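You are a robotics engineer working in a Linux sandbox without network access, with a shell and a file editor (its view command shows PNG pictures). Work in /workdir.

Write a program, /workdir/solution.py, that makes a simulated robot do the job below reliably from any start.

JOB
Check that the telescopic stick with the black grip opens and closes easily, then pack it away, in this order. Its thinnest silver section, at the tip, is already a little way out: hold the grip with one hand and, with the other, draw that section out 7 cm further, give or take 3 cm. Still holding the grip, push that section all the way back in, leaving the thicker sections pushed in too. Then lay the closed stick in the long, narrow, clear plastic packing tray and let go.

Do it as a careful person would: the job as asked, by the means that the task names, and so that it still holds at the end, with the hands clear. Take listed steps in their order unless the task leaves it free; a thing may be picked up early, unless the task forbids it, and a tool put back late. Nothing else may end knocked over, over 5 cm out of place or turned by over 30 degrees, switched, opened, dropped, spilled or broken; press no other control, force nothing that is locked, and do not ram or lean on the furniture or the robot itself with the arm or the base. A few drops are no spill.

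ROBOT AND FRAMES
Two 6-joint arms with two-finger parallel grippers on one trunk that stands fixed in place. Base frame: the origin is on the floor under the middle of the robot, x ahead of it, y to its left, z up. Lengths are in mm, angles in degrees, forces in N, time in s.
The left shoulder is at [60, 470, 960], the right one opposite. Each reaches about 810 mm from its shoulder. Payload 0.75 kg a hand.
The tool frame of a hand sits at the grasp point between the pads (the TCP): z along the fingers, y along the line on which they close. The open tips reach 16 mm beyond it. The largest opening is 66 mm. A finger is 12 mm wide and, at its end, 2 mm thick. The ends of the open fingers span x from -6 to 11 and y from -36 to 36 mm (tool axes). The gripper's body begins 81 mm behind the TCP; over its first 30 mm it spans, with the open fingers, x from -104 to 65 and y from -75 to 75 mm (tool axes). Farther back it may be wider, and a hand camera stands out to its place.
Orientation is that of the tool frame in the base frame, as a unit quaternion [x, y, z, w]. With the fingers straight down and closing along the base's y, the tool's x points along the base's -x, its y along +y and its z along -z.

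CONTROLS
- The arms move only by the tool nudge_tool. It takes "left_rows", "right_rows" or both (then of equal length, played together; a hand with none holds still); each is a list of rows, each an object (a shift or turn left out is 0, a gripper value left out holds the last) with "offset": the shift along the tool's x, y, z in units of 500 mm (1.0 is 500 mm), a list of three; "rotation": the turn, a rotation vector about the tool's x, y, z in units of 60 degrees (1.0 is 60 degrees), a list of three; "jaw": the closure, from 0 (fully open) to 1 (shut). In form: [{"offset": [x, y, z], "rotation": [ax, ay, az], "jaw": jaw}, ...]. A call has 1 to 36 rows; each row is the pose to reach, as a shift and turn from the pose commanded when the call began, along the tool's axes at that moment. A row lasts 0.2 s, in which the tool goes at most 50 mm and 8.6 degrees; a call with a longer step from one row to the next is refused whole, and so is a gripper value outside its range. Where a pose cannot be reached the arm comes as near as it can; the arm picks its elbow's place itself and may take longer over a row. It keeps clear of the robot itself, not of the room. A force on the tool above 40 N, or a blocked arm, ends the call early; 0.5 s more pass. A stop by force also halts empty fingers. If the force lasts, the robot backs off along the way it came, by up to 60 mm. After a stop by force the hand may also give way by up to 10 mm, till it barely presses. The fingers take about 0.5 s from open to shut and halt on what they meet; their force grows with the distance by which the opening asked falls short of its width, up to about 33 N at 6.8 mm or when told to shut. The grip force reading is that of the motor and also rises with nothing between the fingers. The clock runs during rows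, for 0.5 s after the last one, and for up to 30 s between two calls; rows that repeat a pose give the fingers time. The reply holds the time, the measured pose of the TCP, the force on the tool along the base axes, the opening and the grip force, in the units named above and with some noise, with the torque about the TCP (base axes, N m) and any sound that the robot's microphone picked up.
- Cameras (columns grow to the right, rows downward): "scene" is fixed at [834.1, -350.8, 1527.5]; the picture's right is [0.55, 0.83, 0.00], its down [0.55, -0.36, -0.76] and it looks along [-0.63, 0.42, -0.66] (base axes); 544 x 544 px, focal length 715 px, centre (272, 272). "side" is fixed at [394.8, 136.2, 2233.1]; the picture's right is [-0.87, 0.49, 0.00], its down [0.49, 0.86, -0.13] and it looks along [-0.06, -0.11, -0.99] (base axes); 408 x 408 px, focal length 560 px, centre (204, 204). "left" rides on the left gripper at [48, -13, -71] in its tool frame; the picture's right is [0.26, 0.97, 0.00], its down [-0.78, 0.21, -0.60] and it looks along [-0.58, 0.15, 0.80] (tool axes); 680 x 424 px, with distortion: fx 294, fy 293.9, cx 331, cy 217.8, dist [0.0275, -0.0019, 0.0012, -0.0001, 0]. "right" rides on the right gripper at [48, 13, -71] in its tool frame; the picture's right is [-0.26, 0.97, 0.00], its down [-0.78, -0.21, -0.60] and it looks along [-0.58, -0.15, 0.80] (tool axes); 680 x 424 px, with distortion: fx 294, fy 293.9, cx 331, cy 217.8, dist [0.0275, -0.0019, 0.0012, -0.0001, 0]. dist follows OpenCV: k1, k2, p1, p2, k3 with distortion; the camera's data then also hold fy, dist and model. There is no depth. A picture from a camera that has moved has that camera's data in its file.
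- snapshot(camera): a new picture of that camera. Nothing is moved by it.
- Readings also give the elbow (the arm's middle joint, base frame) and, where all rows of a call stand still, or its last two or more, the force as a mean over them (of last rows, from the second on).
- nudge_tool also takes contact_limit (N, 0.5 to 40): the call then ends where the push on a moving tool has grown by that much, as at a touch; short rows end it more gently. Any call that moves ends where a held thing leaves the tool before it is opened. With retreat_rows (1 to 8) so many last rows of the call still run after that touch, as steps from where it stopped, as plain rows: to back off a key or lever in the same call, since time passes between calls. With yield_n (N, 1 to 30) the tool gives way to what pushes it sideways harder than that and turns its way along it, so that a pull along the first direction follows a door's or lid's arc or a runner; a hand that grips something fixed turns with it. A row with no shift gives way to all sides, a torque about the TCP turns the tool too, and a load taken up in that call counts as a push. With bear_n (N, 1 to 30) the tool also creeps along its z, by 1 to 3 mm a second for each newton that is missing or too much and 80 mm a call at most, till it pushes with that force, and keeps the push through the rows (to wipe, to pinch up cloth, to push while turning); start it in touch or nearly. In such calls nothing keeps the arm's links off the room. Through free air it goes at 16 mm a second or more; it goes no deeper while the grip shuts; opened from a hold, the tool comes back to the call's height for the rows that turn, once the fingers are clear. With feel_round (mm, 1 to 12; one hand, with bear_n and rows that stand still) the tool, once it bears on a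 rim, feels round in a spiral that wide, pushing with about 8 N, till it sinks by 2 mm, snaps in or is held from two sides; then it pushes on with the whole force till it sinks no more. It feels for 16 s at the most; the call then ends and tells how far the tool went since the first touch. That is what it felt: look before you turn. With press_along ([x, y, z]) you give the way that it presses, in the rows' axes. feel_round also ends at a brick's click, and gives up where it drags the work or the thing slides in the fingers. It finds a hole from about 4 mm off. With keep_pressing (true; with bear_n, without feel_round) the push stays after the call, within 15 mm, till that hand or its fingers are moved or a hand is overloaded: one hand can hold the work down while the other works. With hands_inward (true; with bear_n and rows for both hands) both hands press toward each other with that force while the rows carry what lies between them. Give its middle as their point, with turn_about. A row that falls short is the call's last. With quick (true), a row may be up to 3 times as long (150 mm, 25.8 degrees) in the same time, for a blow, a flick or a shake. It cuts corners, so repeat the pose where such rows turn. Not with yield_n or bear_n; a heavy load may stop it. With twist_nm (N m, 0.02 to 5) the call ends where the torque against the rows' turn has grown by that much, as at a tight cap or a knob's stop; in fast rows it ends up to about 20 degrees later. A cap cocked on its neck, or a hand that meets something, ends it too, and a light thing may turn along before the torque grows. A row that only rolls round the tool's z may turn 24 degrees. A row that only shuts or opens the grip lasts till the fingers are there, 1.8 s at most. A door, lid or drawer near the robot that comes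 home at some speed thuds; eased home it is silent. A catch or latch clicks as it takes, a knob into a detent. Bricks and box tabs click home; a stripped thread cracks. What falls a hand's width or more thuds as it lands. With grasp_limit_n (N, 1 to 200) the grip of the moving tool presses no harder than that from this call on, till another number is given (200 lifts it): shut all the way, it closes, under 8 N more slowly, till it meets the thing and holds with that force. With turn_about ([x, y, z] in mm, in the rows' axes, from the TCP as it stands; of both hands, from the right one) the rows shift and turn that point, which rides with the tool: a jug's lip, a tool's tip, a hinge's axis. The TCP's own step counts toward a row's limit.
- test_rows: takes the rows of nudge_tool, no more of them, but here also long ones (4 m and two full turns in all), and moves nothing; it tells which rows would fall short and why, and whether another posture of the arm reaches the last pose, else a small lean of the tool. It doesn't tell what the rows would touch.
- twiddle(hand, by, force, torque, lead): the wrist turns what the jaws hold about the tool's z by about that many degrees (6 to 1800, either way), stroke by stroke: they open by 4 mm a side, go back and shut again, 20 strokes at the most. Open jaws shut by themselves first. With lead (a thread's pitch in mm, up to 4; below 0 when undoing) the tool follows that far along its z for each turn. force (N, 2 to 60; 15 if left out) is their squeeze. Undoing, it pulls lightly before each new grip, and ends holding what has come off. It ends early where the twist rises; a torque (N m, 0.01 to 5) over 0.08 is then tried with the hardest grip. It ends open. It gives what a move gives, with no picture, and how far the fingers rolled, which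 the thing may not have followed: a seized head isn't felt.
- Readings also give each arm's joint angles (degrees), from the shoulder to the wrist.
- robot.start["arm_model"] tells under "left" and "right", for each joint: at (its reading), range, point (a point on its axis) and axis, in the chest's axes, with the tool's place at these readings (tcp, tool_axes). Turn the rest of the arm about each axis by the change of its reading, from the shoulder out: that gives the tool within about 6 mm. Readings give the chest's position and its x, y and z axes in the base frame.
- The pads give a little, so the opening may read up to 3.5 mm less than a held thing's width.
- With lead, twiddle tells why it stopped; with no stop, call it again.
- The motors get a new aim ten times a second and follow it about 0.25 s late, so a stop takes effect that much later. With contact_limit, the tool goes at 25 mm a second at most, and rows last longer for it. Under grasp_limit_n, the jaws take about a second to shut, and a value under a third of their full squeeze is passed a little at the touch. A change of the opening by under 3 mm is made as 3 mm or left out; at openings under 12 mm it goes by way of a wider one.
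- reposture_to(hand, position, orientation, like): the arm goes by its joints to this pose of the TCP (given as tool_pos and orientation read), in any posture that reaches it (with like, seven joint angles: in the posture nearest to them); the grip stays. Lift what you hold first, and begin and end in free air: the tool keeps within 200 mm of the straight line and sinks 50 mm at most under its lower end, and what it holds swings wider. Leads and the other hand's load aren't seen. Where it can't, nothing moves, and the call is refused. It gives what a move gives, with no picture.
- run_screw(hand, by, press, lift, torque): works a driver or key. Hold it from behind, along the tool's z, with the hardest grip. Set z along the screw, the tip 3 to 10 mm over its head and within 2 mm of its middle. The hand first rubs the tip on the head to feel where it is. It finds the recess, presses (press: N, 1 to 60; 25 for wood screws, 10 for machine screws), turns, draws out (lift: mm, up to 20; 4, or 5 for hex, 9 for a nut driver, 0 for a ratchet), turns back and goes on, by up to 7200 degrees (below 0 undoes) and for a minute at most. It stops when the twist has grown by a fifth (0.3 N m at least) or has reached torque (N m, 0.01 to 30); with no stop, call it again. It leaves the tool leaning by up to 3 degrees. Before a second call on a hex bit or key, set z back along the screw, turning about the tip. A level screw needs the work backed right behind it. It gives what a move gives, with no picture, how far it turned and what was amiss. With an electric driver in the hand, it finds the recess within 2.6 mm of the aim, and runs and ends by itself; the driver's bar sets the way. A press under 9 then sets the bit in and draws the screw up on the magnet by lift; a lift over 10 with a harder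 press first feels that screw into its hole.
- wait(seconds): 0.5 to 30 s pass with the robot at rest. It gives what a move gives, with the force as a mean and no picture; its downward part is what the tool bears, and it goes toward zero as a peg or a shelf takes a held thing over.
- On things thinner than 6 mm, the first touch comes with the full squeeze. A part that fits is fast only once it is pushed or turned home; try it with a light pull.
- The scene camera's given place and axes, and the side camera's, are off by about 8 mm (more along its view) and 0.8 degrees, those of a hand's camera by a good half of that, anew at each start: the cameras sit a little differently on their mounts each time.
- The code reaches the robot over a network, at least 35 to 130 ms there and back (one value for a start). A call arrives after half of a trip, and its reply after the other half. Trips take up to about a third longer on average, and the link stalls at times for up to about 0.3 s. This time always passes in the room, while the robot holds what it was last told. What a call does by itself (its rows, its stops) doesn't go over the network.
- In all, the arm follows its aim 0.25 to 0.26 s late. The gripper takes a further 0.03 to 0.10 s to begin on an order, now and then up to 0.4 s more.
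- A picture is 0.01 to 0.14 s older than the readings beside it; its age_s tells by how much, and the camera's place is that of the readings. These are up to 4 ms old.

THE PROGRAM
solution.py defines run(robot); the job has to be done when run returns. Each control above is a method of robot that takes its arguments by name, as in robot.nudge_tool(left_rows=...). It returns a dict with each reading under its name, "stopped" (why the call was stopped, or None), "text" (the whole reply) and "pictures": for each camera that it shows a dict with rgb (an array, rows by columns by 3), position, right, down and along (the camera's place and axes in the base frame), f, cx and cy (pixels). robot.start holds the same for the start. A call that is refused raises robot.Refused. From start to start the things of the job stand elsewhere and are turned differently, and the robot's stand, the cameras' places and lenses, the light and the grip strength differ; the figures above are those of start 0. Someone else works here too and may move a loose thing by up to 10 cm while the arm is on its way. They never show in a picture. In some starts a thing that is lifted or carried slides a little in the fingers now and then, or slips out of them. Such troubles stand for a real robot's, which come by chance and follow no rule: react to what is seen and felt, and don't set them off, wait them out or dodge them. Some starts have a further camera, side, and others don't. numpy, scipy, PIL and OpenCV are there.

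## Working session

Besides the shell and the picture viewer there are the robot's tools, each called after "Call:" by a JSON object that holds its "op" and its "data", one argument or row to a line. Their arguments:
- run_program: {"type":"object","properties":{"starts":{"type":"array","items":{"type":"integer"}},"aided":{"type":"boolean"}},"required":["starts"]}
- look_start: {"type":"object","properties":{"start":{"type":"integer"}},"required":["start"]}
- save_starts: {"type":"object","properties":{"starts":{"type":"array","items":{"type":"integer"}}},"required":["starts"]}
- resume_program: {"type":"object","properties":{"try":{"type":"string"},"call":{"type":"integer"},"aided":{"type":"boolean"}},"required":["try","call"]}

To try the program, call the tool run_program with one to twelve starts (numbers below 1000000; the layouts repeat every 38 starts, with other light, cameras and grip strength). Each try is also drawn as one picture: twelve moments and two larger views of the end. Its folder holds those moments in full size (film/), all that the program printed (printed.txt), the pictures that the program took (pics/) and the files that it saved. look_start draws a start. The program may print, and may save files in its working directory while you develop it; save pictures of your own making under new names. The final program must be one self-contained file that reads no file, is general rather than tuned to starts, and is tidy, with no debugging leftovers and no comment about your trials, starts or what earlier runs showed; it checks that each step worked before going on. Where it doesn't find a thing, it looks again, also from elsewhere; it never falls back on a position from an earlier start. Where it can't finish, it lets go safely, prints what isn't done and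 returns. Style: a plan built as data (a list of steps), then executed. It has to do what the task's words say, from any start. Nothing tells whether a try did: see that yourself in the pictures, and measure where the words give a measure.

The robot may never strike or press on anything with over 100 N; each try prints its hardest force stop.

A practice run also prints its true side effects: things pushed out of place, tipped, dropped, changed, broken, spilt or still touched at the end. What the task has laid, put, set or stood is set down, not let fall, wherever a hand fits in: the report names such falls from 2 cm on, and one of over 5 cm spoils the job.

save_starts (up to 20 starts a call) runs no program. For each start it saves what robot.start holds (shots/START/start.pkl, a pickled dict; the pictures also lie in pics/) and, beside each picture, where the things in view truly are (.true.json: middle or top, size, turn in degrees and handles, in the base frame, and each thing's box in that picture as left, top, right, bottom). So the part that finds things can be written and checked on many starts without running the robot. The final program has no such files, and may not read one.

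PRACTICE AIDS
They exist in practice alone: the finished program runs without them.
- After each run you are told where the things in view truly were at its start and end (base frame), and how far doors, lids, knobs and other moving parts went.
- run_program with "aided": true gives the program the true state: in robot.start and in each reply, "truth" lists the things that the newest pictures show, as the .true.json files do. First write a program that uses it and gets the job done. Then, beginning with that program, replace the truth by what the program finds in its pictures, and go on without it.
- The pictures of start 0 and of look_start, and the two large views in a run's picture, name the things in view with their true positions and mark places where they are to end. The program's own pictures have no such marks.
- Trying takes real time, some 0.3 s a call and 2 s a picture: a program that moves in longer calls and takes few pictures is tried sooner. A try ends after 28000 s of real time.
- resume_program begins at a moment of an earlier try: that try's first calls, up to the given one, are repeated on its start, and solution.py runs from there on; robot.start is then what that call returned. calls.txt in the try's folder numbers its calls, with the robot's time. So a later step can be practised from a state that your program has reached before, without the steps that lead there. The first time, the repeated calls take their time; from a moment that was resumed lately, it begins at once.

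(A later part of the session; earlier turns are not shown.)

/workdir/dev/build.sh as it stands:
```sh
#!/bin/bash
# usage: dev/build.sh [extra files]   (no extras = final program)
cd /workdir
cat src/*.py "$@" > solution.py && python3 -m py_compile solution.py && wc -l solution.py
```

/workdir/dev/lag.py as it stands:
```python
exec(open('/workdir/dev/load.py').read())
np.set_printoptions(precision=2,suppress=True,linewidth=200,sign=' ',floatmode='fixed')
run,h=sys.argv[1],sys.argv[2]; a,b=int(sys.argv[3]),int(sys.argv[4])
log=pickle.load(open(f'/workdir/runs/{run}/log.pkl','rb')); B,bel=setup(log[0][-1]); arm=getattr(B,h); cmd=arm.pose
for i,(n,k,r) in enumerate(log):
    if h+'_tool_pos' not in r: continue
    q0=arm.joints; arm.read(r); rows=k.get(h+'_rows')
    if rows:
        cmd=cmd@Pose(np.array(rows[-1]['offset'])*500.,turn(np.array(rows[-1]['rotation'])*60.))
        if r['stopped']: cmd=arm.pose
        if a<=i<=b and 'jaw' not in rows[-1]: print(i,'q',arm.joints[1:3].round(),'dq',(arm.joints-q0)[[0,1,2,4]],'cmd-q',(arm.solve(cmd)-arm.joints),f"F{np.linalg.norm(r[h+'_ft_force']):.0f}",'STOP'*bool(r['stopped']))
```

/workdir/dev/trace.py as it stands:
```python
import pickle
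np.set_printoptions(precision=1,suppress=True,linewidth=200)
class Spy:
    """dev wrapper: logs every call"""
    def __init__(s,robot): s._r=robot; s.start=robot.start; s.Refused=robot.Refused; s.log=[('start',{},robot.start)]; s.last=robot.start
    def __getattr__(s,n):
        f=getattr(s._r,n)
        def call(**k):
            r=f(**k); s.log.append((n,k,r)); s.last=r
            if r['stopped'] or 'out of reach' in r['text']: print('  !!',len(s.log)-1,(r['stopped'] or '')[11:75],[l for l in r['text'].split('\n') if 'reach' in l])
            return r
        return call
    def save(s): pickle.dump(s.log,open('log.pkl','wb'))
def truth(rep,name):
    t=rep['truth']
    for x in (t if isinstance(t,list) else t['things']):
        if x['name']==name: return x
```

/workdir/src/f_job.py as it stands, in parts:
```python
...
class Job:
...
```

Call:
{"op": "run_program", "data": {
  "starts": [0,1,4,5,6,7,11,12,13,14,16,17],
  "aided": true
}}

```text
start 0: the program ran to its end; ended at 146 s after 136 calls; force stops 0; side effects: none; picture: runs/015_start0/film.png
truly, at the start (base frame, mm): telescopic stick middle [406.0, 138.0, 940.0], turned -79.0 degrees; stick tip section middle [392.0, 63.0, 940.0], slid to 35.0 (shut 0.0, open 218.0); clear packing tray middle [490.0, 5.0, 937.0], turned -84.0 degrees; stick fourth section middle [402.0, 118.0, 940.0], slid to 0.0 (shut 0.0, open 218.0); stick third section middle [403.0, 122.0, 940.0], slid to 0.0 (shut 0.0, open 218.0); stick second section middle [404.0, 126.0, 940.0], slid to 0.0 (shut 0.0, open 218.0); stick first section middle [404.0, 130.0, 940.0], slid to 0.0 (shut 0.0, open 218.0); foam windscreen middle [198.0, 382.0, 1300.0], turned 72.0 degrees; microphone middle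 [236.0, 412.0, 1254.0], turned to 0.0 degrees (shut 0.0, open 25.0); wrist cord middle [496.0, 280.0, 932.0]; zip case lid middle [462.0, 355.0, 945.0], turned to 167.3 degrees (shut 0.0, open 178.0); lid pocket cord middle [466.0, 357.0, 950.0]; white charging lead middle [445.0, 375.0, 940.0]; lid pocket cord middle [482.0, 358.0, 950.0]; camera light button middle [630.0, 89.0, 956.0], slid to -0.0 (shut 0.0, open 2.0); camera power button middle [632.0, 72.0, 956.0], slid to -0.0 (shut 0.0, open 2.0)
truly, at the end (base frame, mm): telescopic stick middle [493.0, 22.0, 945.0], turned 6.0 degrees; stick tip section middle [497.0, -19.0, 945.0], slid to 0.0 (shut 0.0, open 218.0); clear packing tray middle [491.0, 5.0, 937.0], turned -84.0 degrees; mirror tip middle [645.0, -175.0, 952.0], turned 68.0 degrees; stick fourth section middle [495.0, 1.0, 945.0], slid to 0.0 (shut 0.0, open 218.0); stick third section middle [495.0, 5.0, 945.0], slid to 0.0 (shut 0.0, open 218.0); magnet tip middle [660.0, -130.0, 956.0], turned 63.0 degrees; stick second section middle [494.0, 9.0, 945.0], slid to 0.0 (shut 0.0, open 218.0); stick first section middle [494.0, 13.0, 945.0], slid to 0.0 (shut 0.0, open 218.0); hook tip middle [645.0, -85.0, 960.0], turned 59.0 degrees; practice drain pipe middle [698.0, -490.0, 990.0], turned 90.0 degrees; wrist cord middle [441.0, 176.0, 937.0]; camera power button middle [632.0, 72.0, 956.0], slid to -0.0 (shut 0.0, open 2.0); steel parts dish middle [770.0, -85.0, 944.0], turned 90.0 degrees; practice wall middle [460.0, -710.0, 1080.0], turned 90.0 degrees; inspection camera middle [630.0, 89.0, 943.0], turned 98.0 degrees
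truly, parts that move: stick tip section slides from 0 (shut) to 218 (open) mm: 35 at the start, -0 to 105.7 on the way, 0 at the end; stick fourth section slides from 0 (shut) to 218 (open) mm: 0 at the start, 0 to 0.6 on the way, 0 at the end; stick third section slides from 0 (shut) to 218 (open) mm: 0 at the start, 0 to 0.5 on the way, 0 at the end; stick second section slides from 0 (shut) to 218 (open) mm: 0 at the start, 0 to 0.5 on the way, 0 at the end; stick first section slides from 0 (shut) to 218 (open) mm: 0 at the start, 0 to 0.4 on the way, 0 at the end; microphone turns from 0 (shut) to 25 (open) degrees: 0 at the start, 0 to 0 on the way, 0 at the end; zip case lid turns from 0 (shut) to 178 (open) degrees: 167.3 at the start, 167.3 to 167.3 on the way, 167.3 at the end; camera light button slides from 0 (shut) to 2 (open) mm: -0 at the start, -0 to -0 on the way, -0 at the end
The stick has been opened and closed, and lies in the tray.

start 1: the program ran to its end; ended at 145 s after 130 calls; force stops 0; side effects: none; picture: runs/015_start1/film.png
truly, at the start (base frame, mm): telescopic stick middle [406.0, 188.0, 940.0], turned -79.0 degrees; stick tip section middle [392.0, 113.0, 940.0], slid to 35.0 (shut 0.0, open 218.0); clear packing tray middle [551.0, -32.0, 937.0], turned 96.0 degrees; wrist cord middle [496.0, 330.0, 932.0]; zip case lid middle [462.0, 405.0, 945.0], turned to 167.3 degrees (shut 0.0, open 178.0); lid pocket cord middle [466.0, 407.0, 950.0]; white charging lead middle [445.0, 425.0, 940.0]; lid pocket cord middle [482.0, 408.0, 950.0]; lid pocket cord middle [495.0, 410.0, 950.0]; quick start card middle [496.0, 410.0, 943.0], turned 95.0 degrees; lid pocket cord middle [508.0, 411.0, 950.0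]; mirror tip middle [645.0, -125.0, 952.0], turned 68.0 degrees; hook tip middle [645.0, -35.0, 960.0], turned 59.0 degrees; small white plug middle [504.0, 421.0, 944.0], turned 95.0 degrees; camera light button middle [630.0, 139.0, 956.0], slid to -0.0 (shut 0.0, open 2.0); camera power button middle [632.0, 122.0, 956.0], slid to -0.0 (shut 0.0, open 2.0)
truly, at the end (base frame, mm): telescopic stick middle [554.0, -16.0, 944.0], turned 7.0 degrees; stick tip section middle [559.0, -58.0, 944.0], slid to 0.0 (shut 0.0, open 218.0); clear packing tray middle [551.0, -32.0, 937.0], turned 96.0 degrees; stick fourth section middle [556.0, -37.0, 944.0], slid to 0.0 (shut 0.0, open 218.0); mirror tip middle [645.0, -125.0, 952.0], turned 68.0 degrees; stick third section middle [556.0, -33.0, 944.0], slid to 0.0 (shut 0.0, open 218.0); stick second section middle [555.0, -29.0, 944.0], slid to 0.0 (shut 0.0, open 218.0); stick first section middle [555.0, -25.0, 944.0], slid to 0.0 (shut 0.0, open 218.0); practice drain pipe middle [698.0, -440.0, 990.0], turned 90.0 degrees; magnet tip middle [660.0, -80.0, 956.0], turned 63.0 degrees; hook tip middle [645.0, -35.0, 960.0], turned 59.0 degrees; practice wall middle [460.0, -660.0, 1080.0], turned 90.0 degrees; practice wall hatch middle [520.0, -658.0, 1014.0], turned to 0.0 degrees (shut 0.0, open 130.0)
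truly, parts that move: stick tip section slides from 0 (shut) to 218 (open) mm: 35 at the start, -0 to 104.4 on the way, 0 at the end; zip case lid turns from 0 (shut) to 178 (open) degrees: 167.3 at the start, 167.3 to 167.3 on the way, 167.3 at the end; camera light button slides from 0 (shut) to 2 (open) mm: -0 at the start, -0 to -0 on the way, -0 at the end; camera power button slides from 0 (shut) to 2 (open) mm: -0 at the start, -0 to -0 on the way, -0 at the end; practice wall hatch turns from 0 (shut) to 130 (open) degrees: 0 at the start, 0 to 0 on the way, 0 at the end; stick first section slides from 0 (shut) to 218 (open) mm: 0 at the start, 0 to 0.4 on the way, 0 at the end; stick fourth section slides from 0 (shut) to 218 (open) mm: 0 at the start, 0 to 0.5 on the way, 0 at the end; stick third section slides from 0 (shut) to 218 (open) mm: 0 at the start, 0 to 0.5 on the way, 0 at the end
The stick has been opened and closed, and lies in the tray.

start 4: the program ran to its end; ended at 169 s after 153 calls; force stops 2, the hardest at 40 N; side effects: none; picture: runs/015_start4/film.png
truly, at the start (base frame, mm): telescopic stick middle [456.0, 188.0, 940.0], turned -79.0 degrees; stick tip section middle [442.0, 113.0, 940.0], slid to 35.0 (shut 0.0, open 218.0); clear packing tray middle [626.0, 66.0, 937.0], turned 91.0 degrees; stick second section middle [454.0, 176.0, 940.0], slid to 0.0 (shut 0.0, open 218.0); stick first section middle [454.0, 180.0, 940.0], slid to 0.0 (shut 0.0, open 218.0); microphone middle [286.0, 462.0, 1254.0], turned to 0.0 degrees (shut 0.0, open 25.0); wrist cord middle [546.0, 330.0, 932.0]; zip case lid middle [512.0, 405.0, 945.0], turned to 167.3 degrees (shut 0.0, open 178.0); lid pocket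 cord middle [516.0, 407.0, 950.0]; white charging lead middle [495.0, 425.0, 940.0]; lid pocket cord middle [532.0, 408.0, 950.0]; lid pocket cord middle [545.0, 410.0, 950.0]; quick start card middle [546.0, 410.0, 943.0], turned 95.0 degrees; lid pocket cord middle [558.0, 411.0, 950.0]; small white plug middle [554.0, 421.0, 944.0], turned 95.0 degrees; big white plug middle [549.0, 435.0, 941.0], turned 95.0 degrees
truly, at the end (base frame, mm): telescopic stick middle [624.0, 82.0, 945.0], turned -179.0 degrees; stick tip section middle [625.0, 41.0, 945.0], slid to 0.0 (shut 0.0, open 218.0); clear packing tray middle [626.0, 66.0, 937.0], turned 91.0 degrees; mirror tip middle [695.0, -125.0, 952.0], turned 68.0 degrees; magnet tip middle [710.0, -80.0, 956.0], turned 63.0 degrees; practice drain pipe middle [748.0, -440.0, 990.0], turned 90.0 degrees; practice wall middle [510.0, -660.0, 1080.0], turned 90.0 degrees; hook tip middle [695.0, -35.0, 960.0], turned 59.0 degrees; stick fourth section middle [624.0, 61.0, 945.0], slid to 0.0 (shut 0.0, open 218.0); stick third section middle [624.0, 65.0, 945.0], slid to 0.0 (shut 0.0, open 218.0); stick second section middle [624.0, 69.0, 945.0], slid to 0.0 (shut 0.0, open 218.0); stick first section middle [624.0, 73.0, 945.0], slid to 0.0 (shut 0.0, open 218.0)
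truly, parts that move: stick tip section slides from 0 (shut) to 218 (open) mm: 35 at the start, -0 to 101.8 on the way, 0 at the end; stick second section slides from 0 (shut) to 218 (open) mm: 0 at the start, 0 to 0.5 on the way, 0 at the end; stick first section slides from 0 (shut) to 218 (open) mm: 0 at the start, 0 to 0.4 on the way, 0 at the end; microphone turns from 0 (shut) to 25 (open) degrees: 0 at the start, 0 to 0 on the way, 0 at the end; zip case lid turns from 0 (shut) to 178 (open) degrees: 167.3 at the start, 167.3 to 167.3 on the way, 167.3 at the end; camera power button slides from 0 (shut) to 2 (open) mm: -0 at the start, -0 to -0 on the way, -0 at the end; camera light button slides from 0 (shut) to 2 (open) mm: -0 at the start, -0 to -0 on the way, -0 at the end; viewer power button slides from 0 (shut) to 2 (open) mm: -0 at the start, -0 to -0 on the way, -0 at the end
  !! 27 row 3 (right hand): the force on the tool passed its limit at 40 []
  !! 146 row 15 (right hand): the force on the tool passed its limit at 4 []
The stick has been opened and closed, and lies in the tray.

start 5: the program ran to its end; ended at 167 s after 160 calls; force stops 0; side effects: none; picture: runs/015_start5/film.png
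truly, at the start (base frame, mm): telescopic stick middle [456.0, 188.0, 940.0], turned -79.0 degrees; stick tip section middle [442.0, 113.0, 940.0], slid to 35.0 (shut 0.0, open 218.0); clear packing tray middle [605.0, 62.0, 937.0], turned -92.0 degrees; stick second section middle [454.0, 176.0, 940.0], slid to 0.0 (shut 0.0, open 218.0); stick first section middle [454.0, 180.0, 940.0], slid to 0.0 (shut 0.0, open 218.0); microphone middle [286.0, 462.0, 1254.0], turned to 0.0 degrees (shut 0.0, open 25.0); wrist cord middle [546.0, 330.0, 932.0]; zip case lid middle [512.0, 405.0, 945.0], turned to 167.3 degrees (shut 0.0, open 178.0); lid pocket cord middle [516.0, 407.0, 950.0]; white charging lead middle [495.0, 425.0, 940.0]; lid pocket cord middle [532.0, 408.0, 950.0]; lid pocket cord middle [545.0, 410.0, 950.0]; quick start card middle [546.0, 410.0, 943.0], turned 95.0 degrees; lid pocket cord middle [558.0, 411.0, 950.0]; small white plug middle [554.0, 421.0, 944.0], turned 95.0 degrees; big white plug middle [549.0, 435.0, 941.0], turned 95.0 degrees
truly, at the end (base frame, mm): telescopic stick middle [601.0, 79.0, 945.0], turned -3.0 degrees; stick tip section middle [599.0, 37.0, 945.0], slid to 0.0 (shut 0.0, open 218.0); clear packing tray middle [601.0, 62.0, 937.0], turned -91.0 degrees; mirror tip middle [695.0, -125.0, 952.0], turned 68.0 degrees; magnet tip middle [710.0, -80.0, 956.0], turned 63.0 degrees; practice drain pipe middle [748.0, -440.0, 990.0], turned 90.0 degrees; practice wall middle [510.0, -660.0, 1080.0], turned 90.0 degrees; hook tip middle [695.0, -35.0, 960.0], turned 59.0 degrees; stick fourth section middle [600.0, 58.0, 945.0], slid to 0.0 (shut 0.0, open 218.0); stick third section middle [601.0, 62.0, 945.0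], slid to 0.0 (shut 0.0, open 218.0); stick second section middle [601.0, 66.0, 945.0], slid to 0.0 (shut 0.0, open 218.0); stick first section middle [601.0, 70.0, 945.0], slid to 0.0 (shut 0.0, open 218.0)
truly, parts that move: stick tip section slides from 0 (shut) to 218 (open) mm: 35 at the start, -0 to 99.7 on the way, 0 at the end; stick second section slides from 0 (shut) to 218 (open) mm: 0 at the start, 0 to 0.5 on the way, 0 at the end; stick first section slides from 0 (shut) to 218 (open) mm: 0 at the start, 0 to 0.4 on the way, 0 at the end; microphone turns from 0 (shut) to 25 (open) degrees: 0 at the start, 0 to 0 on the way, 0 at the end; zip case lid turns from 0 (shut) to 178 (open) degrees: 167.3 at the start, 167.3 to 167.3 on the way, 167.3 at the end; camera power button slides from 0 (shut) to 2 (open) mm: -0 at the start, -0 to -0 on the way, -0 at the end; camera light button slides from 0 (shut) to 2 (open) mm: -0 at the start, -0 to -0 on the way, -0 at the end; viewer power button slides from 0 (shut) to 2 (open) mm: -0 at the start, -0 to -0 on the way, -0 at the end
The stick has been opened and closed, and lies in the tray.

start 6: the program ran to its end; ended at 166 s after 161 calls; force stops 0; side effects: none; picture: runs/015_start6/film.png
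truly, at the start (base frame, mm): telescopic stick middle [456.0, 238.0, 940.0], turned -79.0 degrees; stick tip section middle [442.0, 163.0, 940.0], slid to 35.0 (shut 0.0, open 218.0); clear packing tray middle [571.0, 9.0, 937.0], turned 90.0 degrees; microphone middle [286.0, 512.0, 1254.0], turned to 0.0 degrees (shut 0.0, open 25.0); wrist cord middle [546.0, 380.0, 932.0]; zip case lid middle [512.0, 455.0, 945.0], turned to 167.3 degrees (shut 0.0, open 178.0); white charging lead middle [495.0, 475.0, 940.0]; quick start card middle [546.0, 460.0, 943.0], turned 95.0 degrees; small white plug middle [554.0, 471.0, 944.0], turned 95.0 degrees; big white plug middle [549.0, 485.0, 941.0], turned 95.0 degrees; camera light button middle [680.0, 189.0, 956.0], slid to -0.0 (shut 0.0, open 2.0); camera power button middle [682.0, 172.0, 956.0], slid to -0.0 (shut 0.0, open 2.0); inspection camera middle [680.0, 189.0, 943.0], turned 98.0 degrees; zip case middle [504.0, 542.0, 940.0], turned 95.0 degrees; mirror tip middle [695.0, -75.0, 952.0], turned 68.0 degrees
truly, at the end (base frame, mm): telescopic stick middle [568.0, 26.0, 945.0], turned -1.0 degrees; stick tip section middle [568.0, -16.0, 945.0], slid to 0.0 (shut 0.0, open 218.0); clear packing tray middle [570.0, 9.0, 937.0], turned 90.0 degrees; practice wall middle [510.0, -610.0, 1080.0], turned 90.0 degrees; practice wall hatch middle [570.0, -608.0, 1014.0], turned to 0.0 degrees (shut 0.0, open 130.0); practice drain pipe middle [748.0, -390.0, 990.0], turned 90.0 degrees; mirror tip middle [695.0, -75.0, 952.0], turned 68.0 degrees; magnet tip middle [710.0, -30.0, 956.0], turned 63.0 degrees; hook tip middle [695.0, 15.0, 960.0], turned 59.0 degrees
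truly, parts that move: stick tip section slides from 0 (shut) to 218 (open) mm: 35 at the start, -0 to 104 on the way, 0 at the end; microphone turns from 0 (shut) to 25 (open) degrees: 0 at the start, 0 to 0 on the way, 0 at the end; zip case lid turns from 0 (shut) to 178 (open) degrees: 167.3 at the start, 167.3 to 167.3 on the way, 167.3 at the end; camera light button slides from 0 (shut) to 2 (open) mm: -0 at the start, -0 to -0 on the way, -0 at the end; camera power button slides from 0 (shut) to 2 (open) mm: -0 at the start, -0 to -0 on the way, -0 at the end; practice wall hatch turns from 0 (shut) to 130 (open) degrees: 0 at the start, 0 to 0 on the way, 0 at the end; viewer power button slides from 0 (shut) to 2 (open) mm: -0 at the start, -0 to -0 on the way, -0 at the end; stick fourth section slides from 0 (shut) to 218 (open) mm: 0 at the start, 0 to 0.5 on the way, 0 at the end
The stick has been opened and closed, and lies in the tray.

start 7: the program ran to its end; ended at 191 s after 188 calls; force stops 0; side effects: none; picture: runs/015_start7/film.png
truly, at the start (base frame, mm): telescopic stick middle [456.0, 238.0, 940.0], turned -79.0 degrees; stick tip section middle [442.0, 163.0, 940.0], slid to 35.0 (shut 0.0, open 218.0); clear packing tray middle [588.0, 54.0, 937.0], turned -77.0 degrees; stick first section middle [454.0, 230.0, 940.0], slid to 0.0 (shut 0.0, open 218.0); foam windscreen middle [248.0, 482.0, 1300.0], turned 72.0 degrees; microphone middle [286.0, 512.0, 1254.0], turned to 0.0 degrees (shut 0.0, open 25.0); wrist cord middle [546.0, 380.0, 932.0]; zip case lid middle [512.0, 455.0, 945.0], turned to 167.3 degrees (shut 0.0, open 178.0); lid pocket cord middle [516.0, 457.0, 950.0]; white charging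 lead middle [495.0, 475.0, 940.0]; lid pocket cord middle [532.0, 458.0, 950.0]; camera power button middle [682.0, 172.0, 956.0], slid to -0.0 (shut 0.0, open 2.0); lid pocket cord middle [545.0, 460.0, 950.0]; inspection camera middle [680.0, 189.0, 943.0], turned 98.0 degrees; quick start card middle [546.0, 460.0, 943.0], turned 95.0 degrees; lid pocket cord middle [558.0, 461.0, 950.0]
truly, at the end (base frame, mm): telescopic stick middle [589.0, 71.0, 944.0], turned 13.0 degrees; stick tip section middle [599.0, 30.0, 944.0], slid to 0.0 (shut 0.0, open 218.0); clear packing tray middle [588.0, 54.0, 937.0], turned -77.0 degrees; practice wall middle [510.0, -610.0, 1080.0], turned 90.0 degrees; practice drain pipe middle [748.0, -390.0, 990.0], turned 90.0 degrees; mirror tip middle [695.0, -75.0, 952.0], turned 68.0 degrees; stick first section middle [591.0, 62.0, 944.0], slid to 0.0 (shut 0.0, open 218.0); magnet tip middle [710.0, -30.0, 956.0], turned 63.0 degrees; hook tip middle [695.0, 15.0, 960.0], turned 59.0 degrees
truly, parts that move: stick tip section slides from 0 (shut) to 218 (open) mm: 35 at the start, -0 to 103.5 on the way, 0 at the end; stick first section slides from 0 (shut) to 218 (open) mm: 0 at the start, 0 to 0.7 on the way, 0 at the end; microphone turns from 0 (shut) to 25 (open) degrees: 0 at the start, 0 to 0 on the way, 0 at the end; zip case lid turns from 0 (shut) to 178 (open) degrees: 167.3 at the start, 167.3 to 167.4 on the way, 167.4 at the end; camera power button slides from 0 (shut) to 2 (open) mm: -0 at the start, -0 to -0 on the way, -0 at the end; stick fourth section slides from 0 (shut) to 218 (open) mm: 0 at the start, 0 to 0.5 on the way, 0 at the end; stick third section slides from 0 (shut) to 218 (open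) mm: 0 at the start, 0 to 0.5 on the way, 0 at the end; stick second section slides from 0 (shut) to 218 (open) mm: 0 at the start, 0 to 0.4 on the way, 0 at the end
Setback while trying to take the black grip in the left hand: things lie otherwise than was planned for.
The stick has been opened and closed, and lies in the tray.

start 11: the program ran to its end; ended at 145 s after 137 calls; force stops 0; side effects: none; picture: runs/015_start11/film.png
truly, at the start (base frame, mm): telescopic stick middle [456.0, 89.0, 940.0], turned -79.0 degrees; stick tip section middle [442.0, 13.0, 940.0], slid to 35.0 (shut 0.0, open 218.0); clear packing tray middle [572.0, -47.0, 937.0], turned 75.0 degrees; stick fourth section middle [452.0, 68.0, 940.0], slid to 0.0 (shut 0.0, open 218.0); stick third section middle [453.0, 72.0, 940.0], slid to 0.0 (shut 0.0, open 218.0); stick second section middle [454.0, 76.0, 940.0], slid to 0.0 (shut 0.0, open 218.0); stick first section middle [454.0, 80.0, 940.0], slid to 0.0 (shut 0.0, open 218.0); wrist cord middle [546.0, 231.0, 932.0]; zip case lid middle [512.0, 306.0, 945.0], turned to 167.3 degrees (shut 0.0, open 178.0); lid pocket cord middle [516.0, 307.0, 950.0]; white charging lead middle [495.0, 325.0, 940.0]; lid pocket cord middle [532.0, 309.0, 950.0]; lid pocket cord middle [545.0, 310.0, 950.0]; quick start card middle [546.0, 310.0, 943.0], turned 95.0 degrees; lid pocket cord middle [558.0, 311.0, 950.0]; small white plug middle [553.0, 321.0, 944.0], turned 95.0 degrees
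truly, at the end (base frame, mm): telescopic stick middle [581.0, -32.0, 944.0], turned -15.0 degrees; stick tip section middle [570.0, -72.0, 944.0], slid to 0.0 (shut 0.0, open 218.0); clear packing tray middle [572.0, -47.0, 937.0], turned 75.0 degrees; stick fourth section middle [576.0, -52.0, 944.0], slid to 0.0 (shut 0.0, open 218.0); stick third section middle [577.0, -48.0, 944.0], slid to 0.0 (shut 0.0, open 218.0); stick second section middle [578.0, -44.0, 944.0], slid to 0.0 (shut 0.0, open 218.0); stick first section middle [579.0, -40.0, 944.0], slid to 0.0 (shut 0.0, open 218.0); mirror tip middle [695.0, -225.0, 952.0], turned 68.0 degrees; magnet tip middle [710.0, -180.0, 956.0], turned 63.0 degrees; hook tip middle [695.0, -135.0, 960.0], turned 59.0 degrees; camera power button middle [682.0, 22.0, 956.0], slid to -0.0 (shut 0.0, open 2.0); camera light button middle [680.0, 39.0, 956.0], slid to -0.0 (shut 0.0, open 2.0); inspection camera middle [680.0, 39.0, 943.0], turned 98.0 degrees; practice drain pipe middle [748.0, -540.0, 990.0], turned 90.0 degrees
truly, parts that move: stick tip section slides from 0 (shut) to 218 (open) mm: 35 at the start, -0 to 106.2 on the way, 0 at the end; stick fourth section slides from 0 (shut) to 218 (open) mm: 0 at the start, 0 to 0.6 on the way, 0 at the end; stick third section slides from 0 (shut) to 218 (open) mm: 0 at the start, 0 to 0.5 on the way, 0 at the end; stick second section slides from 0 (shut) to 218 (open) mm: 0 at the start, 0 to 0.5 on the way, 0 at the end; stick first section slides from 0 (shut) to 218 (open) mm: 0 at the start, 0 to 0.4 on the way, 0 at the end; zip case lid turns from 0 (shut) to 178 (open) degrees: 167.3 at the start, 167.3 to 167.4 on the way, 167.4 at the end; camera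 light button slides from 0 (shut) to 2 (open) mm: -0 at the start, -0 to -0 on the way, -0 at the end; camera power button slides from 0 (shut) to 2 (open) mm: -0 at the start, -0 to -0 on the way, -0 at the end
The stick has been opened and closed, and lies in the tray.

start 12: the program ran to its end; ended at 139 s after 128 calls; force stops 0; side effects: none; picture: runs/015_start12/film.png
truly, at the start (base frame, mm): telescopic stick middle [406.0, 138.0, 940.0], turned -79.0 degrees; stick tip section middle [392.0, 63.0, 940.0], slid to 35.0 (shut 0.0, open 218.0); clear packing tray middle [566.0, -14.0, 937.0], turned 87.0 degrees; stick first section middle [404.0, 130.0, 940.0], slid to 0.0 (shut 0.0, open 218.0); stick second section middle [404.0, 126.0, 940.0], slid to 0.0 (shut 0.0, open 218.0); stick third section middle [403.0, 122.0, 940.0], slid to 0.0 (shut 0.0, open 218.0); stick fourth section middle [402.0, 118.0, 940.0], slid to 0.0 (shut 0.0, open 218.0); wrist cord middle [496.0, 280.0, 932.0]; camera light button middle [630.0, 89.0, 956.0], slid to -0.0 (shut 0.0, open 2.0); lid pocket cord middle [466.0, 357.0, 950.0]; zip case lid middle [462.0, 355.0, 945.0], turned to 167.3 degrees (shut 0.0, open 178.0); camera power button middle [632.0, 72.0, 956.0], slid to -0.0 (shut 0.0, open 2.0); lid pocket cord middle [482.0, 358.0, 950.0]; inspection camera middle [630.0, 89.0, 943.0], turned 98.0 degrees; lid pocket cord middle [495.0, 360.0, 950.0]; quick start card middle [496.0, 360.0, 943.0], turned 95.0 degrees
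truly, at the end (base frame, mm): telescopic stick middle [566.0, 1.0, 945.0], turned 177.0 degrees; stick tip section middle [564.0, -40.0, 945.0], slid to 0.0 (shut 0.0, open 218.0); clear packing tray middle [566.0, -14.0, 937.0], turned 87.0 degrees; mirror tip middle [645.0, -175.0, 952.0], turned 68.0 degrees; magnet tip middle [660.0, -130.0, 956.0], turned 63.0 degrees; stick second section middle [565.0, -12.0, 945.0], slid to 0.0 (shut 0.0, open 218.0); hook tip middle [645.0, -85.0, 960.0], turned 59.0 degrees; stick first section middle [565.0, -8.0, 945.0], slid to 0.0 (shut 0.0, open 218.0); practice drain pipe middle [698.0, -490.0, 990.0], turned 90.0 degrees; steel parts dish middle [770.0, -85.0, 944.0], turned 90.0 degrees; practice wall middle [460.0, -710.0, 1080.0], turned 90.0 degrees; inspection camera middle [630.0, 89.0, 943.0], turned 98.0 degrees
truly, parts that move: stick tip section slides from 0 (shut) to 218 (open) mm: 35 at the start, -0 to 105.1 on the way, 0 at the end; stick first section slides from 0 (shut) to 218 (open) mm: 0 at the start, 0 to 0.4 on the way, 0 at the end; stick second section slides from 0 (shut) to 218 (open) mm: 0 at the start, 0 to 0.5 on the way, 0 at the end; stick third section slides from 0 (shut) to 218 (open) mm: 0 at the start, 0 to 0.5 on the way, 0 at the end; stick fourth section slides from 0 (shut) to 218 (open) mm: 0 at the start, 0 to 0.6 on the way, 0 at the end; camera light button slides from 0 (shut) to 2 (open) mm: -0 at the start, -0 to -0 on the way, -0 at the end; zip case lid turns from 0 (shut) to 178 (open) degrees: 167.3 at the start, 167.3 to 167.3 on the way, 167.3 at the end; camera power button slides from 0 (shut) to 2 (open) mm: -0 at the start, -0 to -0 on the way, -0 at the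 end
The stick has been opened and closed, and lies in the tray.

start 13: the program ran to its end; ended at 152 s after 151 calls; force stops 0; side effects: none; picture: runs/015_start13/film.png
truly, at the start (base frame, mm): telescopic stick middle [456.0, 189.0, 940.0], turned -79.0 degrees; stick tip section middle [442.0, 113.0, 940.0], slid to 35.0 (shut 0.0, open 218.0); clear packing tray middle [591.0, 129.0, 937.0], turned -82.0 degrees; stick fourth section middle [452.0, 168.0, 940.0], slid to 0.0 (shut 0.0, open 218.0); stick third section middle [453.0, 172.0, 940.0], slid to 0.0 (shut 0.0, open 218.0); stick second section middle [454.0, 176.0, 940.0], slid to 0.0 (shut 0.0, open 218.0); stick first section middle [454.0, 180.0, 940.0], slid to 0.0 (shut 0.0, open 218.0); foam windscreen middle [248.0, 432.0, 1300.0], turned 72.0 degrees; microphone middle [285.0, 462.0, 1254.0], turned to 0.0 degrees (shut 0.0, open 25.0); wrist cord middle [546.0, 331.0, 932.0]; zip case lid middle [512.0, 406.0, 945.0], turned to 167.3 degrees (shut 0.0, open 178.0); lid pocket cord middle [516.0, 407.0, 950.0]; white charging lead middle [495.0, 425.0, 940.0]; lid pocket cord middle [532.0, 409.0, 950.0]; lid pocket cord middle [545.0, 410.0, 950.0]; quick start card middle [546.0, 410.0, 943.0], turned 95.0 degrees
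truly, at the end (base frame, mm): telescopic stick middle [592.0, 145.0, 945.0], turned 8.0 degrees; stick tip section middle [599.0, 104.0, 945.0], slid to 0.0 (shut 0.0, open 218.0); clear packing tray middle [590.0, 129.0, 937.0], turned -81.0 degrees; mirror tip middle [695.0, -125.0, 952.0], turned 68.0 degrees; magnet tip middle [710.0, -80.0, 956.0], turned 63.0 degrees; practice drain pipe middle [748.0, -440.0, 990.0], turned 90.0 degrees; practice wall middle [510.0, -660.0, 1080.0], turned 90.0 degrees; hook tip middle [695.0, -35.0, 960.0], turned 59.0 degrees
truly, parts that move: stick tip section slides from 0 (shut) to 218 (open) mm: 35 at the start, -0 to 100.6 on the way, 0 at the end; stick fourth section slides from 0 (shut) to 218 (open) mm: 0 at the start, 0 to 0.5 on the way, 0 at the end; stick third section slides from 0 (shut) to 218 (open) mm: 0 at the start, 0 to 0.5 on the way, 0 at the end; stick second section slides from 0 (shut) to 218 (open) mm: 0 at the start, 0 to 0.4 on the way, 0 at the end; stick first section slides from 0 (shut) to 218 (open) mm: 0 at the start, 0 to 0.4 on the way, 0 at the end; microphone turns from 0 (shut) to 25 (open) degrees: 0 at the start, 0 to 0 on the way, 0 at the end; zip case lid turns from 0 (shut) to 178 (open) degrees: 167.3 at the start, 167.3 to 167.3 on the way, 167.3 at the end; camera power button slides from 0 (shut) to 2 (open) mm: -0 at the start, -0 to -0 on the way, -0 at the end
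The stick has been opened and closed, and lies in the tray.

start 14: the program ran to its end; ended at 157 s after 140 calls; force stops 0; side effects: none; picture: runs/015_start14/film.png
truly, at the start (base frame, mm): telescopic stick middle [456.0, 188.0, 940.0], turned -79.0 degrees; stick tip section middle [442.0, 113.0, 940.0], slid to 35.0 (shut 0.0, open 218.0); clear packing tray middle [602.0, 126.0, 937.0], turned -96.0 degrees; wrist cord middle [546.0, 330.0, 932.0]; zip case lid middle [512.0, 405.0, 945.0], turned to 167.3 degrees (shut 0.0, open 178.0); lid pocket cord middle [516.0, 407.0, 950.0]; white charging lead middle [495.0, 425.0, 940.0]; lid pocket cord middle [532.0, 408.0, 950.0]; lid pocket cord middle [545.0, 410.0, 950.0]; quick start card middle [546.0, 410.0, 943.0], turned 95.0 degrees; lid pocket cord middle [558.0, 411.0, 950.0]; small white plug middle [554.0, 421.0, 944.0], turned 95.0 degrees; big white plug middle [549.0, 435.0, 941.0], turned 95.0 degrees; zip case middle [504.0, 492.0, 940.0], turned 95.0 degrees; warranty card middle [397.0, 555.0, 930.0], turned 107.0 degrees; camera light button middle [680.0, 139.0, 956.0], slid to -0.0 (shut 0.0, open 2.0)
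truly, at the end (base frame, mm): telescopic stick middle [607.0, 144.0, 945.0], turned -6.0 degrees; stick tip section middle [603.0, 102.0, 945.0], slid to 0.0 (shut 0.0, open 218.0); clear packing tray middle [602.0, 126.0, 937.0], turned -96.0 degrees; mirror tip middle [695.0, -125.0, 952.0], turned 68.0 degrees; magnet tip middle [710.0, -80.0, 956.0], turned 63.0 degrees; practice drain pipe middle [748.0, -440.0, 990.0], turned 90.0 degrees; practice wall middle [510.0, -660.0, 1080.0], turned 90.0 degrees; hook tip middle [695.0, -35.0, 960.0], turned 59.0 degrees; practice wall hatch middle [570.0, -658.0, 1014.0], turned to 0.0 degrees (shut 0.0, open 130.0)
truly, parts that move: stick tip section slides from 0 (shut) to 218 (open) mm: 35 at the start, -0 to 104.8 on the way, 0 at the end; zip case lid turns from 0 (shut) to 178 (open) degrees: 167.3 at the start, 167.3 to 167.3 on the way, 167.3 at the end; camera light button slides from 0 (shut) to 2 (open) mm: -0 at the start, -0 to -0 on the way, -0 at the end; camera power button slides from 0 (shut) to 2 (open) mm: -0 at the start, -0 to -0 on the way, -0 at the end; practice wall hatch turns from 0 (shut) to 130 (open) degrees: 0 at the start, 0 to 0 on the way, 0 at the end; stick fourth section slides from 0 (shut) to 218 (open) mm: 0 at the start, 0 to 0.6 on the way, 0 at the end; stick third section slides from 0 (shut) to 218 (open) mm: 0 at the start, 0 to 0.5 on the way, 0 at the end; stick second section slides from 0 (shut) to 218 (open) mm: 0 at the start, 0 to 0.5 on the way, 0 at the end
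The stick has been opened and closed, and lies in the tray.

start 16: the program ran to its end; ended at 129 s after 133 calls; force stops 0; side effects: none; picture: runs/015_start16/film.png
truly, at the start (base frame, mm): telescopic stick middle [456.0, 188.0, 940.0], turned -79.0 degrees; stick tip section middle [442.0, 113.0, 940.0], slid to 35.0 (shut 0.0, open 218.0); clear packing tray middle [579.0, 66.0, 937.0], turned 100.0 degrees; stick fourth section middle [452.0, 168.0, 940.0], slid to 0.0 (shut 0.0, open 218.0); stick third section middle [453.0, 172.0, 940.0], slid to 0.0 (shut 0.0, open 218.0); stick second section middle [454.0, 176.0, 940.0], slid to 0.0 (shut 0.0, open 218.0); stick first section middle [454.0, 180.0, 940.0], slid to 0.0 (shut 0.0, open 218.0); wrist cord middle [546.0, 330.0, 932.0]; zip case lid middle [512.0, 405.0, 945.0], turned to 167.3 degrees (shut 0.0, open 178.0); lid pocket cord middle [516.0, 407.0, 950.0]; white charging lead middle [495.0, 425.0, 940.0]; lid pocket cord middle [532.0, 408.0, 950.0]; lid pocket cord middle [545.0, 410.0, 950.0]; quick start card middle [546.0, 410.0, 943.0], turned 95.0 degrees; lid pocket cord middle [558.0, 411.0, 950.0]
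truly, at the end (base frame, mm): telescopic stick middle [580.0, 83.0, 944.0], turned 10.0 degrees; stick tip section middle [588.0, 42.0, 944.0], slid to 0.0 (shut 0.0, open 218.0); clear packing tray middle [579.0, 66.0, 937.0], turned 100.0 degrees; mirror tip middle [695.0, -125.0, 952.0], turned 68.0 degrees; magnet tip middle [710.0, -80.0, 956.0], turned 63.0 degrees; practice drain pipe middle [748.0, -440.0, 990.0], turned 90.0 degrees; practice wall middle [510.0, -660.0, 1080.0], turned 90.0 degrees; hook tip middle [695.0, -35.0, 960.0], turned 59.0 degrees; stick second section middle [583.0, 70.0, 944.0], slid to 0.0 (shut 0.0, open 218.0); stick first section middle [582.0, 74.0, 944.0], slid to 0.0 (shut 0.0, open 218.0)
truly, parts that move: stick tip section slides from 0 (shut) to 218 (open) mm: 35 at the start, -0 to 104 on the way, 0 at the end; stick fourth section slides from 0 (shut) to 218 (open) mm: 0 at the start, 0 to 0.6 on the way, 0 at the end; stick third section slides from 0 (shut) to 218 (open) mm: 0 at the start, 0 to 0.5 on the way, 0 at the end; stick second section slides from 0 (shut) to 218 (open) mm: 0 at the start, 0 to 0.5 on the way, 0 at the end; stick first section slides from 0 (shut) to 218 (open) mm: 0 at the start, 0 to 0.4 on the way, 0 at the end; zip case lid turns from 0 (shut) to 178 (open) degrees: 167.3 at the start, 167.3 to 167.3 on the way, 167.3 at the end; camera power button slides from 0 (shut) to 2 (open) mm: -0 at the start, -0 to -0 on the way, -0 at the end; camera light button slides from 0 (shut) to 2 (open) mm: -0 at the start, -0 to -0 on the way, -0 at the end
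The stick has been opened and closed, and lies in the tray.

start 17: the program ran to its end; ended at 159 s after 158 calls; force stops 0; side effects: none; picture: runs/015_start17/film.png
truly, at the start (base frame, mm): telescopic stick middle [506.0, 238.0, 940.0], turned -79.0 degrees; stick tip section middle [492.0, 163.0, 940.0], slid to 35.0 (shut 0.0, open 218.0); clear packing tray middle [609.0, 78.0, 937.0], turned -94.0 degrees; microphone middle [336.0, 512.0, 1254.0], turned to 0.0 degrees (shut 0.0, open 25.0); wrist cord middle [596.0, 380.0, 932.0]; zip case lid middle [562.0, 455.0, 945.0], turned to 167.3 degrees (shut 0.0, open 178.0); lid pocket cord middle [566.0, 457.0, 950.0]; white charging lead middle [545.0, 475.0, 940.0]; lid pocket cord middle [582.0, 458.0, 950.0]; lid pocket cord middle [595.0, 460.0, 950.0]; quick start card middle [596.0, 460.0, 943.0], turned 95.0 degrees
truly, at the end (base frame, mm): telescopic stick middle [606.0, 95.0, 944.0], turned -51.0 degrees; stick tip section middle [603.0, 53.0, 944.0], slid to 0.0 (shut 0.0, open 218.0); clear packing tray middle [602.0, 79.0, 937.0], turned -94.0 degrees; practice wall middle [560.0, -610.0, 1080.0], turned 90.0 degrees; practice drain pipe middle [798.0, -390.0, 990.0], turned 90.0 degrees; mirror tip middle [745.0, -75.0, 952.0], turned 68.0 degrees
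truly, parts that move: stick tip section slides from 0 (shut) to 218 (open) mm: 35 at the start, -0 to 101 on the way, 0 at the end; microphone turns from 0 (shut) to 25 (open) degrees: 0 at the start, 0 to 0 on the way, 0 at the end; zip case lid turns from 0 (shut) to 178 (open) degrees: 167.3 at the start, 167.3 to 167.3 on the way, 167.3 at the end; camera power button slides from 0 (shut) to 2 (open) mm: -0 at the start, -0 to -0 on the way, -0 at the end; camera light button slides from 0 (shut) to 2 (open) mm: -0 at the start, -0 to -0 on the way, -0 at the end; stick fourth section slides from 0 (shut) to 218 (open) mm: 0 at the start, 0 to 0.6 on the way, 0 at the end; stick third section slides from 0 (shut) to 218 (open) mm: 0 at the start, 0 to 0.5 on the way, 0 at the end; stick second section slides from 0 (shut) to 218 (open) mm: 0 at the start, 0 to 0.5 on the way, 0 at the end
Setback while trying to take the black grip in the left hand: things lie otherwise than was planned for.
The stick has been opened and closed, and lies in the tray.
```

```bash
cd /workdir && cp solution.py dev/v015_dev.py; python dev/summ.py 015; grep -B4 -A2 "!!" runs/015_start4/dbg.txt | grep -v "^        " | cut -c1-150
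```

```text
015_start0 side F33.1 r60p32 l-12p16 r196p24 r267p24 rel along-0.1 across-0.2 drop13 maxmiss5 [left, right] stops 0
015_start1 side F24.2 r90p32 l-28p32 r196p16 r266p16 rel along1.8 across-1.4 drop11 maxmiss6 [left, right] stops 0
015_start11 side F33.4 l-28p0 r196p32 r268p32 r60p24 rel along-0.2 across-1.5 drop10 maxmiss4 [left, right] stops 0
015_start12 side F33.4 r32p32 l-28p32 r195p16 r266p16 rel along2.0 across-0.8 drop13 maxmiss6 [left, right] stops 0
015_start13 side F25.9 r118p32 l-28p8 r196p24 r262p24 rel along0.9 across0.5 drop11 maxmiss5 [left, right] stops 0
015_start14 side F33.4 r118p32 l-28p16 r196p16 r267p16 rel along-1.1 across0.1 drop11 maxmiss5 [left, right] stops 0
015_start16 side F32.7 r118p32 l-12p24 r195p16 r265p16 rel along0.7 across-0.2 drop7 maxmiss5 [left, right] stops 0
015_start17 side F25.9 l32p0 l32p-10 r118p32 l-28p24 r196p24 r263p24 rel along0.1 across-2.2 drop9 maxmiss6 [left, right] stops 0
     Setback while trying to take the black grip in the left hand: things lie otherwise than was planned for.
015_start4 side F24.8 r118p32 l-28p32 r196p16 r264p16 rel along1.0 across-1.7 drop14 maxmiss5 [left, right] stops 2
015_start5 side F25.3 r118p32 l-12p32 r195p16 r262p16 rel along0.0 across-1.3 drop11 maxmiss6 [left, right] stops 0
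015_start6 side F24.2 l90p-20 r118p32 l-28p32 r196p16 r267p16 rel along0.0 across1.0 drop9 maxmiss6 [left, right] stops 0
015_start7 side F33.5 l90p-20 r118p20 r90p32 l-12p32 r196p16 r265p16 rel along0.5 across-0.3 drop8 maxmiss4 [left, right] stops 0
     Setback while trying to take the black grip in the left hand: things lie otherwise than was planned for.
   #26 stick [468.3 185.3 940. ] yaw-101.9 dip-0.0 out34.5 |T [456. 188. 940.] yaw-79.0 tip76.3 dz0.0
   #26 tray [636.6  60.4 930.2] yaw90.1 |T [626.  66. 937.] yaw91.0
  !! 27 row 3 (right hand): the force on the tool passed its limit at 40 []
   #28 move right [443.   64.6 948.5] miss[ 0.3  1.7 -0.7] 0.3deg n2 F[18.9 22.2 10. ] elbow1158
   #31 stick [468.1 185.  940. ] yaw-101.9 dip-0.0 out34.5 |T [456. 188. 940.] yaw-79.0 tip76.3 dz0.0
--
   #145 tray [632.2  60.7 930.3] yaw90.3 |T [626.  66. 937.] yaw91.0
== check #145 t149.1 cal['left', 'right'] 
  !! 146 row 15 (right hand): the force on the tool passed its limit at 4 []
   #153 stick [630.4  77.6 944.9] yaw-89.8 dip-0.1 out0.1 |T [624.  82. 945.] yaw-179.0 tip41.0 dz0.0
```

```bash
cd /workdir && python - <<'E'
import pickle,glob
print([int(f.split('/')[1]) for f in glob.glob('shots/*/start.pkl') if 'side' not in pickle.load(open(f,'rb'))['pictures']])
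E
python dev/lag.py 015_start4 right 22 29;python dev/lag.py 015_start4 right 145 150; for r in 015_start17 015_start5; do echo $r; grep -v "^        " runs/$r/dbg.txt | grep " tray \|==\|Setb\|let_go" | awk '{k=$0; sub(/.*\|T/,"",k); if (k!=p) print; p=k}' | cut -c1-120; done
```

```text
[]
22 q [ 50.00  37.00] dq [-0.01 -0.94  6.33 -4.54] cmd-q [ 0.12 -0.73 -1.18 -0.16  0.41  0.19] F4 
23 q [ 49.00  35.00] dq [ 0.21 -0.57 -1.56  0.91] cmd-q [-0.04 -0.49 -0.89  0.14  0.25 -0.11] F22 
27 q [ 48.00  36.00] dq [-0.03 -1.18  0.51  0.32] cmd-q [ 0.00  0.00  0.00  0.00  0.00  0.00] F36 STOP
28 q [ 49.00  40.00] dq [-0.02  0.97  4.67 -5.03] cmd-q [-0.04 -1.18  0.44 -0.18  0.34  0.03] F31 
146 q [ 41.00  37.00] dq [-0.78 -4.96  5.38  0.92] cmd-q [ 0.00  0.00  0.00  0.00  0.00  0.00] F4 STOP
147 q [ 29.00  54.00] dq [ -2.84 -12.59  17.13   1.00] cmd-q [-0.25 -0.93 -0.27  0.29  0.29 -0.44] F19 
148 q [-0.00 92.00] dq [ -6.92 -29.11  38.21   4.05] cmd-q [-0.14 -0.86 -0.25  0.08  0.02 -0.16] F2 
015_start17
== get_ready #0 t0.0 cal[] 
== find #6 t15.4 cal[] play [0.2 1.7 0.5 0.2 0.2 0.3] [0.2 1.7 0.6 0.4 0.2 0.2]
   #8 tray [636.8  76.8 930.1] yaw-93.5 |T [609.  78. 937.] yaw-94.0
== take_grip #8 t15.4 cal[] 
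   #13 tray [631.   78.4 930.3] yaw-93.4 |T [609.  78. 937.] yaw-94.0
Setback while trying to take the black grip in the left hand: things lie otherwise than was planned for.
== find #13 t23.0 cal['left'] play [0.2 1.7 0.5 0.2 0.2 0.3] [0.2 1.7 0.6 0.4 0.2 0.2]
   #17 tray [627.7  75.5 930.3] yaw-93.8 |T [609.  78. 937.] yaw-94.0
== take_grip #17 t23.0 cal['left'] 
   #23 tray [627.7  75.4 930.3] yaw-93.8 |T [609.  78. 937.] yaw-94.0
 > #35 let_go 44.0
   #40 tray [627.9  75.  930.4] yaw-93.7 |T [609.  78. 937.] yaw-94.0
 > #63 let_go 44.0
   #68 tray [627.1  74.5 930.4] yaw-93.8 |T [609.  78. 937.] yaw-94.0
== hold_out #84 t92.0 cal['left'] 
   #88 tray [627.1  74.4 930.4] yaw-93.7 |T [609.  78. 937.] yaw-94.0
== draw_tip #93 t98.0 cal['left'] 
   #99 tray [626.2  73.8 930.4] yaw-93.9 |T [609.  78. 937.] yaw-94.0
== push_tip #115 t116.3 cal['left', 'right'] 
   #120 tray [626.2  74.  930.4] yaw-93.9 |T [609.  78. 937.] yaw-94.0
== pack #128 t128.5 cal['left', 'right'] 
   #136 tray [625.9  73.9 930.4] yaw-93.9 |T [609.  78. 937.] yaw-94.0
 > #146 let_go 29.0
   #152 tray [618.9  74.1 930.8] yaw-94.2 |T [602.  79. 937.] yaw-94.0
== check #152 t148.8 cal['left', 'right'] 
   #158 tray [618.9  74.2 930.7] yaw-94.2 |T [602.  79. 937.] yaw-94.0
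015_start5
== get_ready #0 t0.0 cal[] 
== find #6 t15.7 cal[] play [0.2 1.5 0.7 0.4 0.3 0.2] [0.3 2.  0.6 0.3 0.3 0.3]
   #8 tray [620.4  60.5 930. ] yaw-91.8 |T [605.  62. 937.] yaw-92.0
== take_grip #8 t15.7 cal[] 
   #14 tray [619.7  60.1 930.1] yaw-91.8 |T [605.  62. 937.] yaw-92.0
 > #42 let_go 44.0
   #47 tray [616.6  59.6 930.1] yaw-91.7 |T [605.  62. 937.] yaw-92.0
== hold_out #72 t83.6 cal['left', 'right'] 
   #77 tray [616.1  60.1 930.1] yaw-91.7 |T [605.  62. 937.] yaw-92.0
== draw_tip #83 t91.9 cal['left', 'right'] 
   #88 tray [615.3  60.  930.2] yaw-91.8 |T [605.  62. 937.] yaw-92.0
== push_tip #104 t108.3 cal['left', 'right'] 
   #109 tray [615.3  60.  930.2] yaw-91.8 |T [605.  62. 937.] yaw-92.0
== pack #117 t122.0 cal['left', 'right'] 
   #124 tray [615.3  60.1 930.3] yaw-91.8 |T [605.  62. 937.] yaw-92.0
   #148 tray [614.5  60.1 930.2] yaw-91.8 |T [605.  62. 937.] yaw-91.0
 > #148 let_go 29.0
   #154 tray [610.9  60.3 930.1] yaw-91.4 |T [601.  62. 937.] yaw-91.0
== check #154 t153.2 cal['left', 'right'] 
   #160 tray [610.9  60.4 930.1] yaw-91.4 |T [601.  62. 937.] yaw-91.0
```

```bash
cd /workdir && cat > dev/noside.py <<'E'

_init=Job.__init__
def _noside(self,robot):
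    _init(self,robot); print('native cameras',self.fixed_cameras); self.fixed_cameras=['scene']
Job.__init__=_noside
E
dev/build.sh dev/trace.py dev/hook.py dev/noside.py; python -c "print([38*k+l for k,l in zip((3,17,101,250,777,1500,4000,9000,12000,20000,55,321),(19,20,21,22,23,24,25,26,28,30,31,32))])"
```

```text
1397 solution.py
[133, 666, 3859, 9522, 29549, 57024, 152025, 342026, 456028, 760030, 2121, 12230]
```

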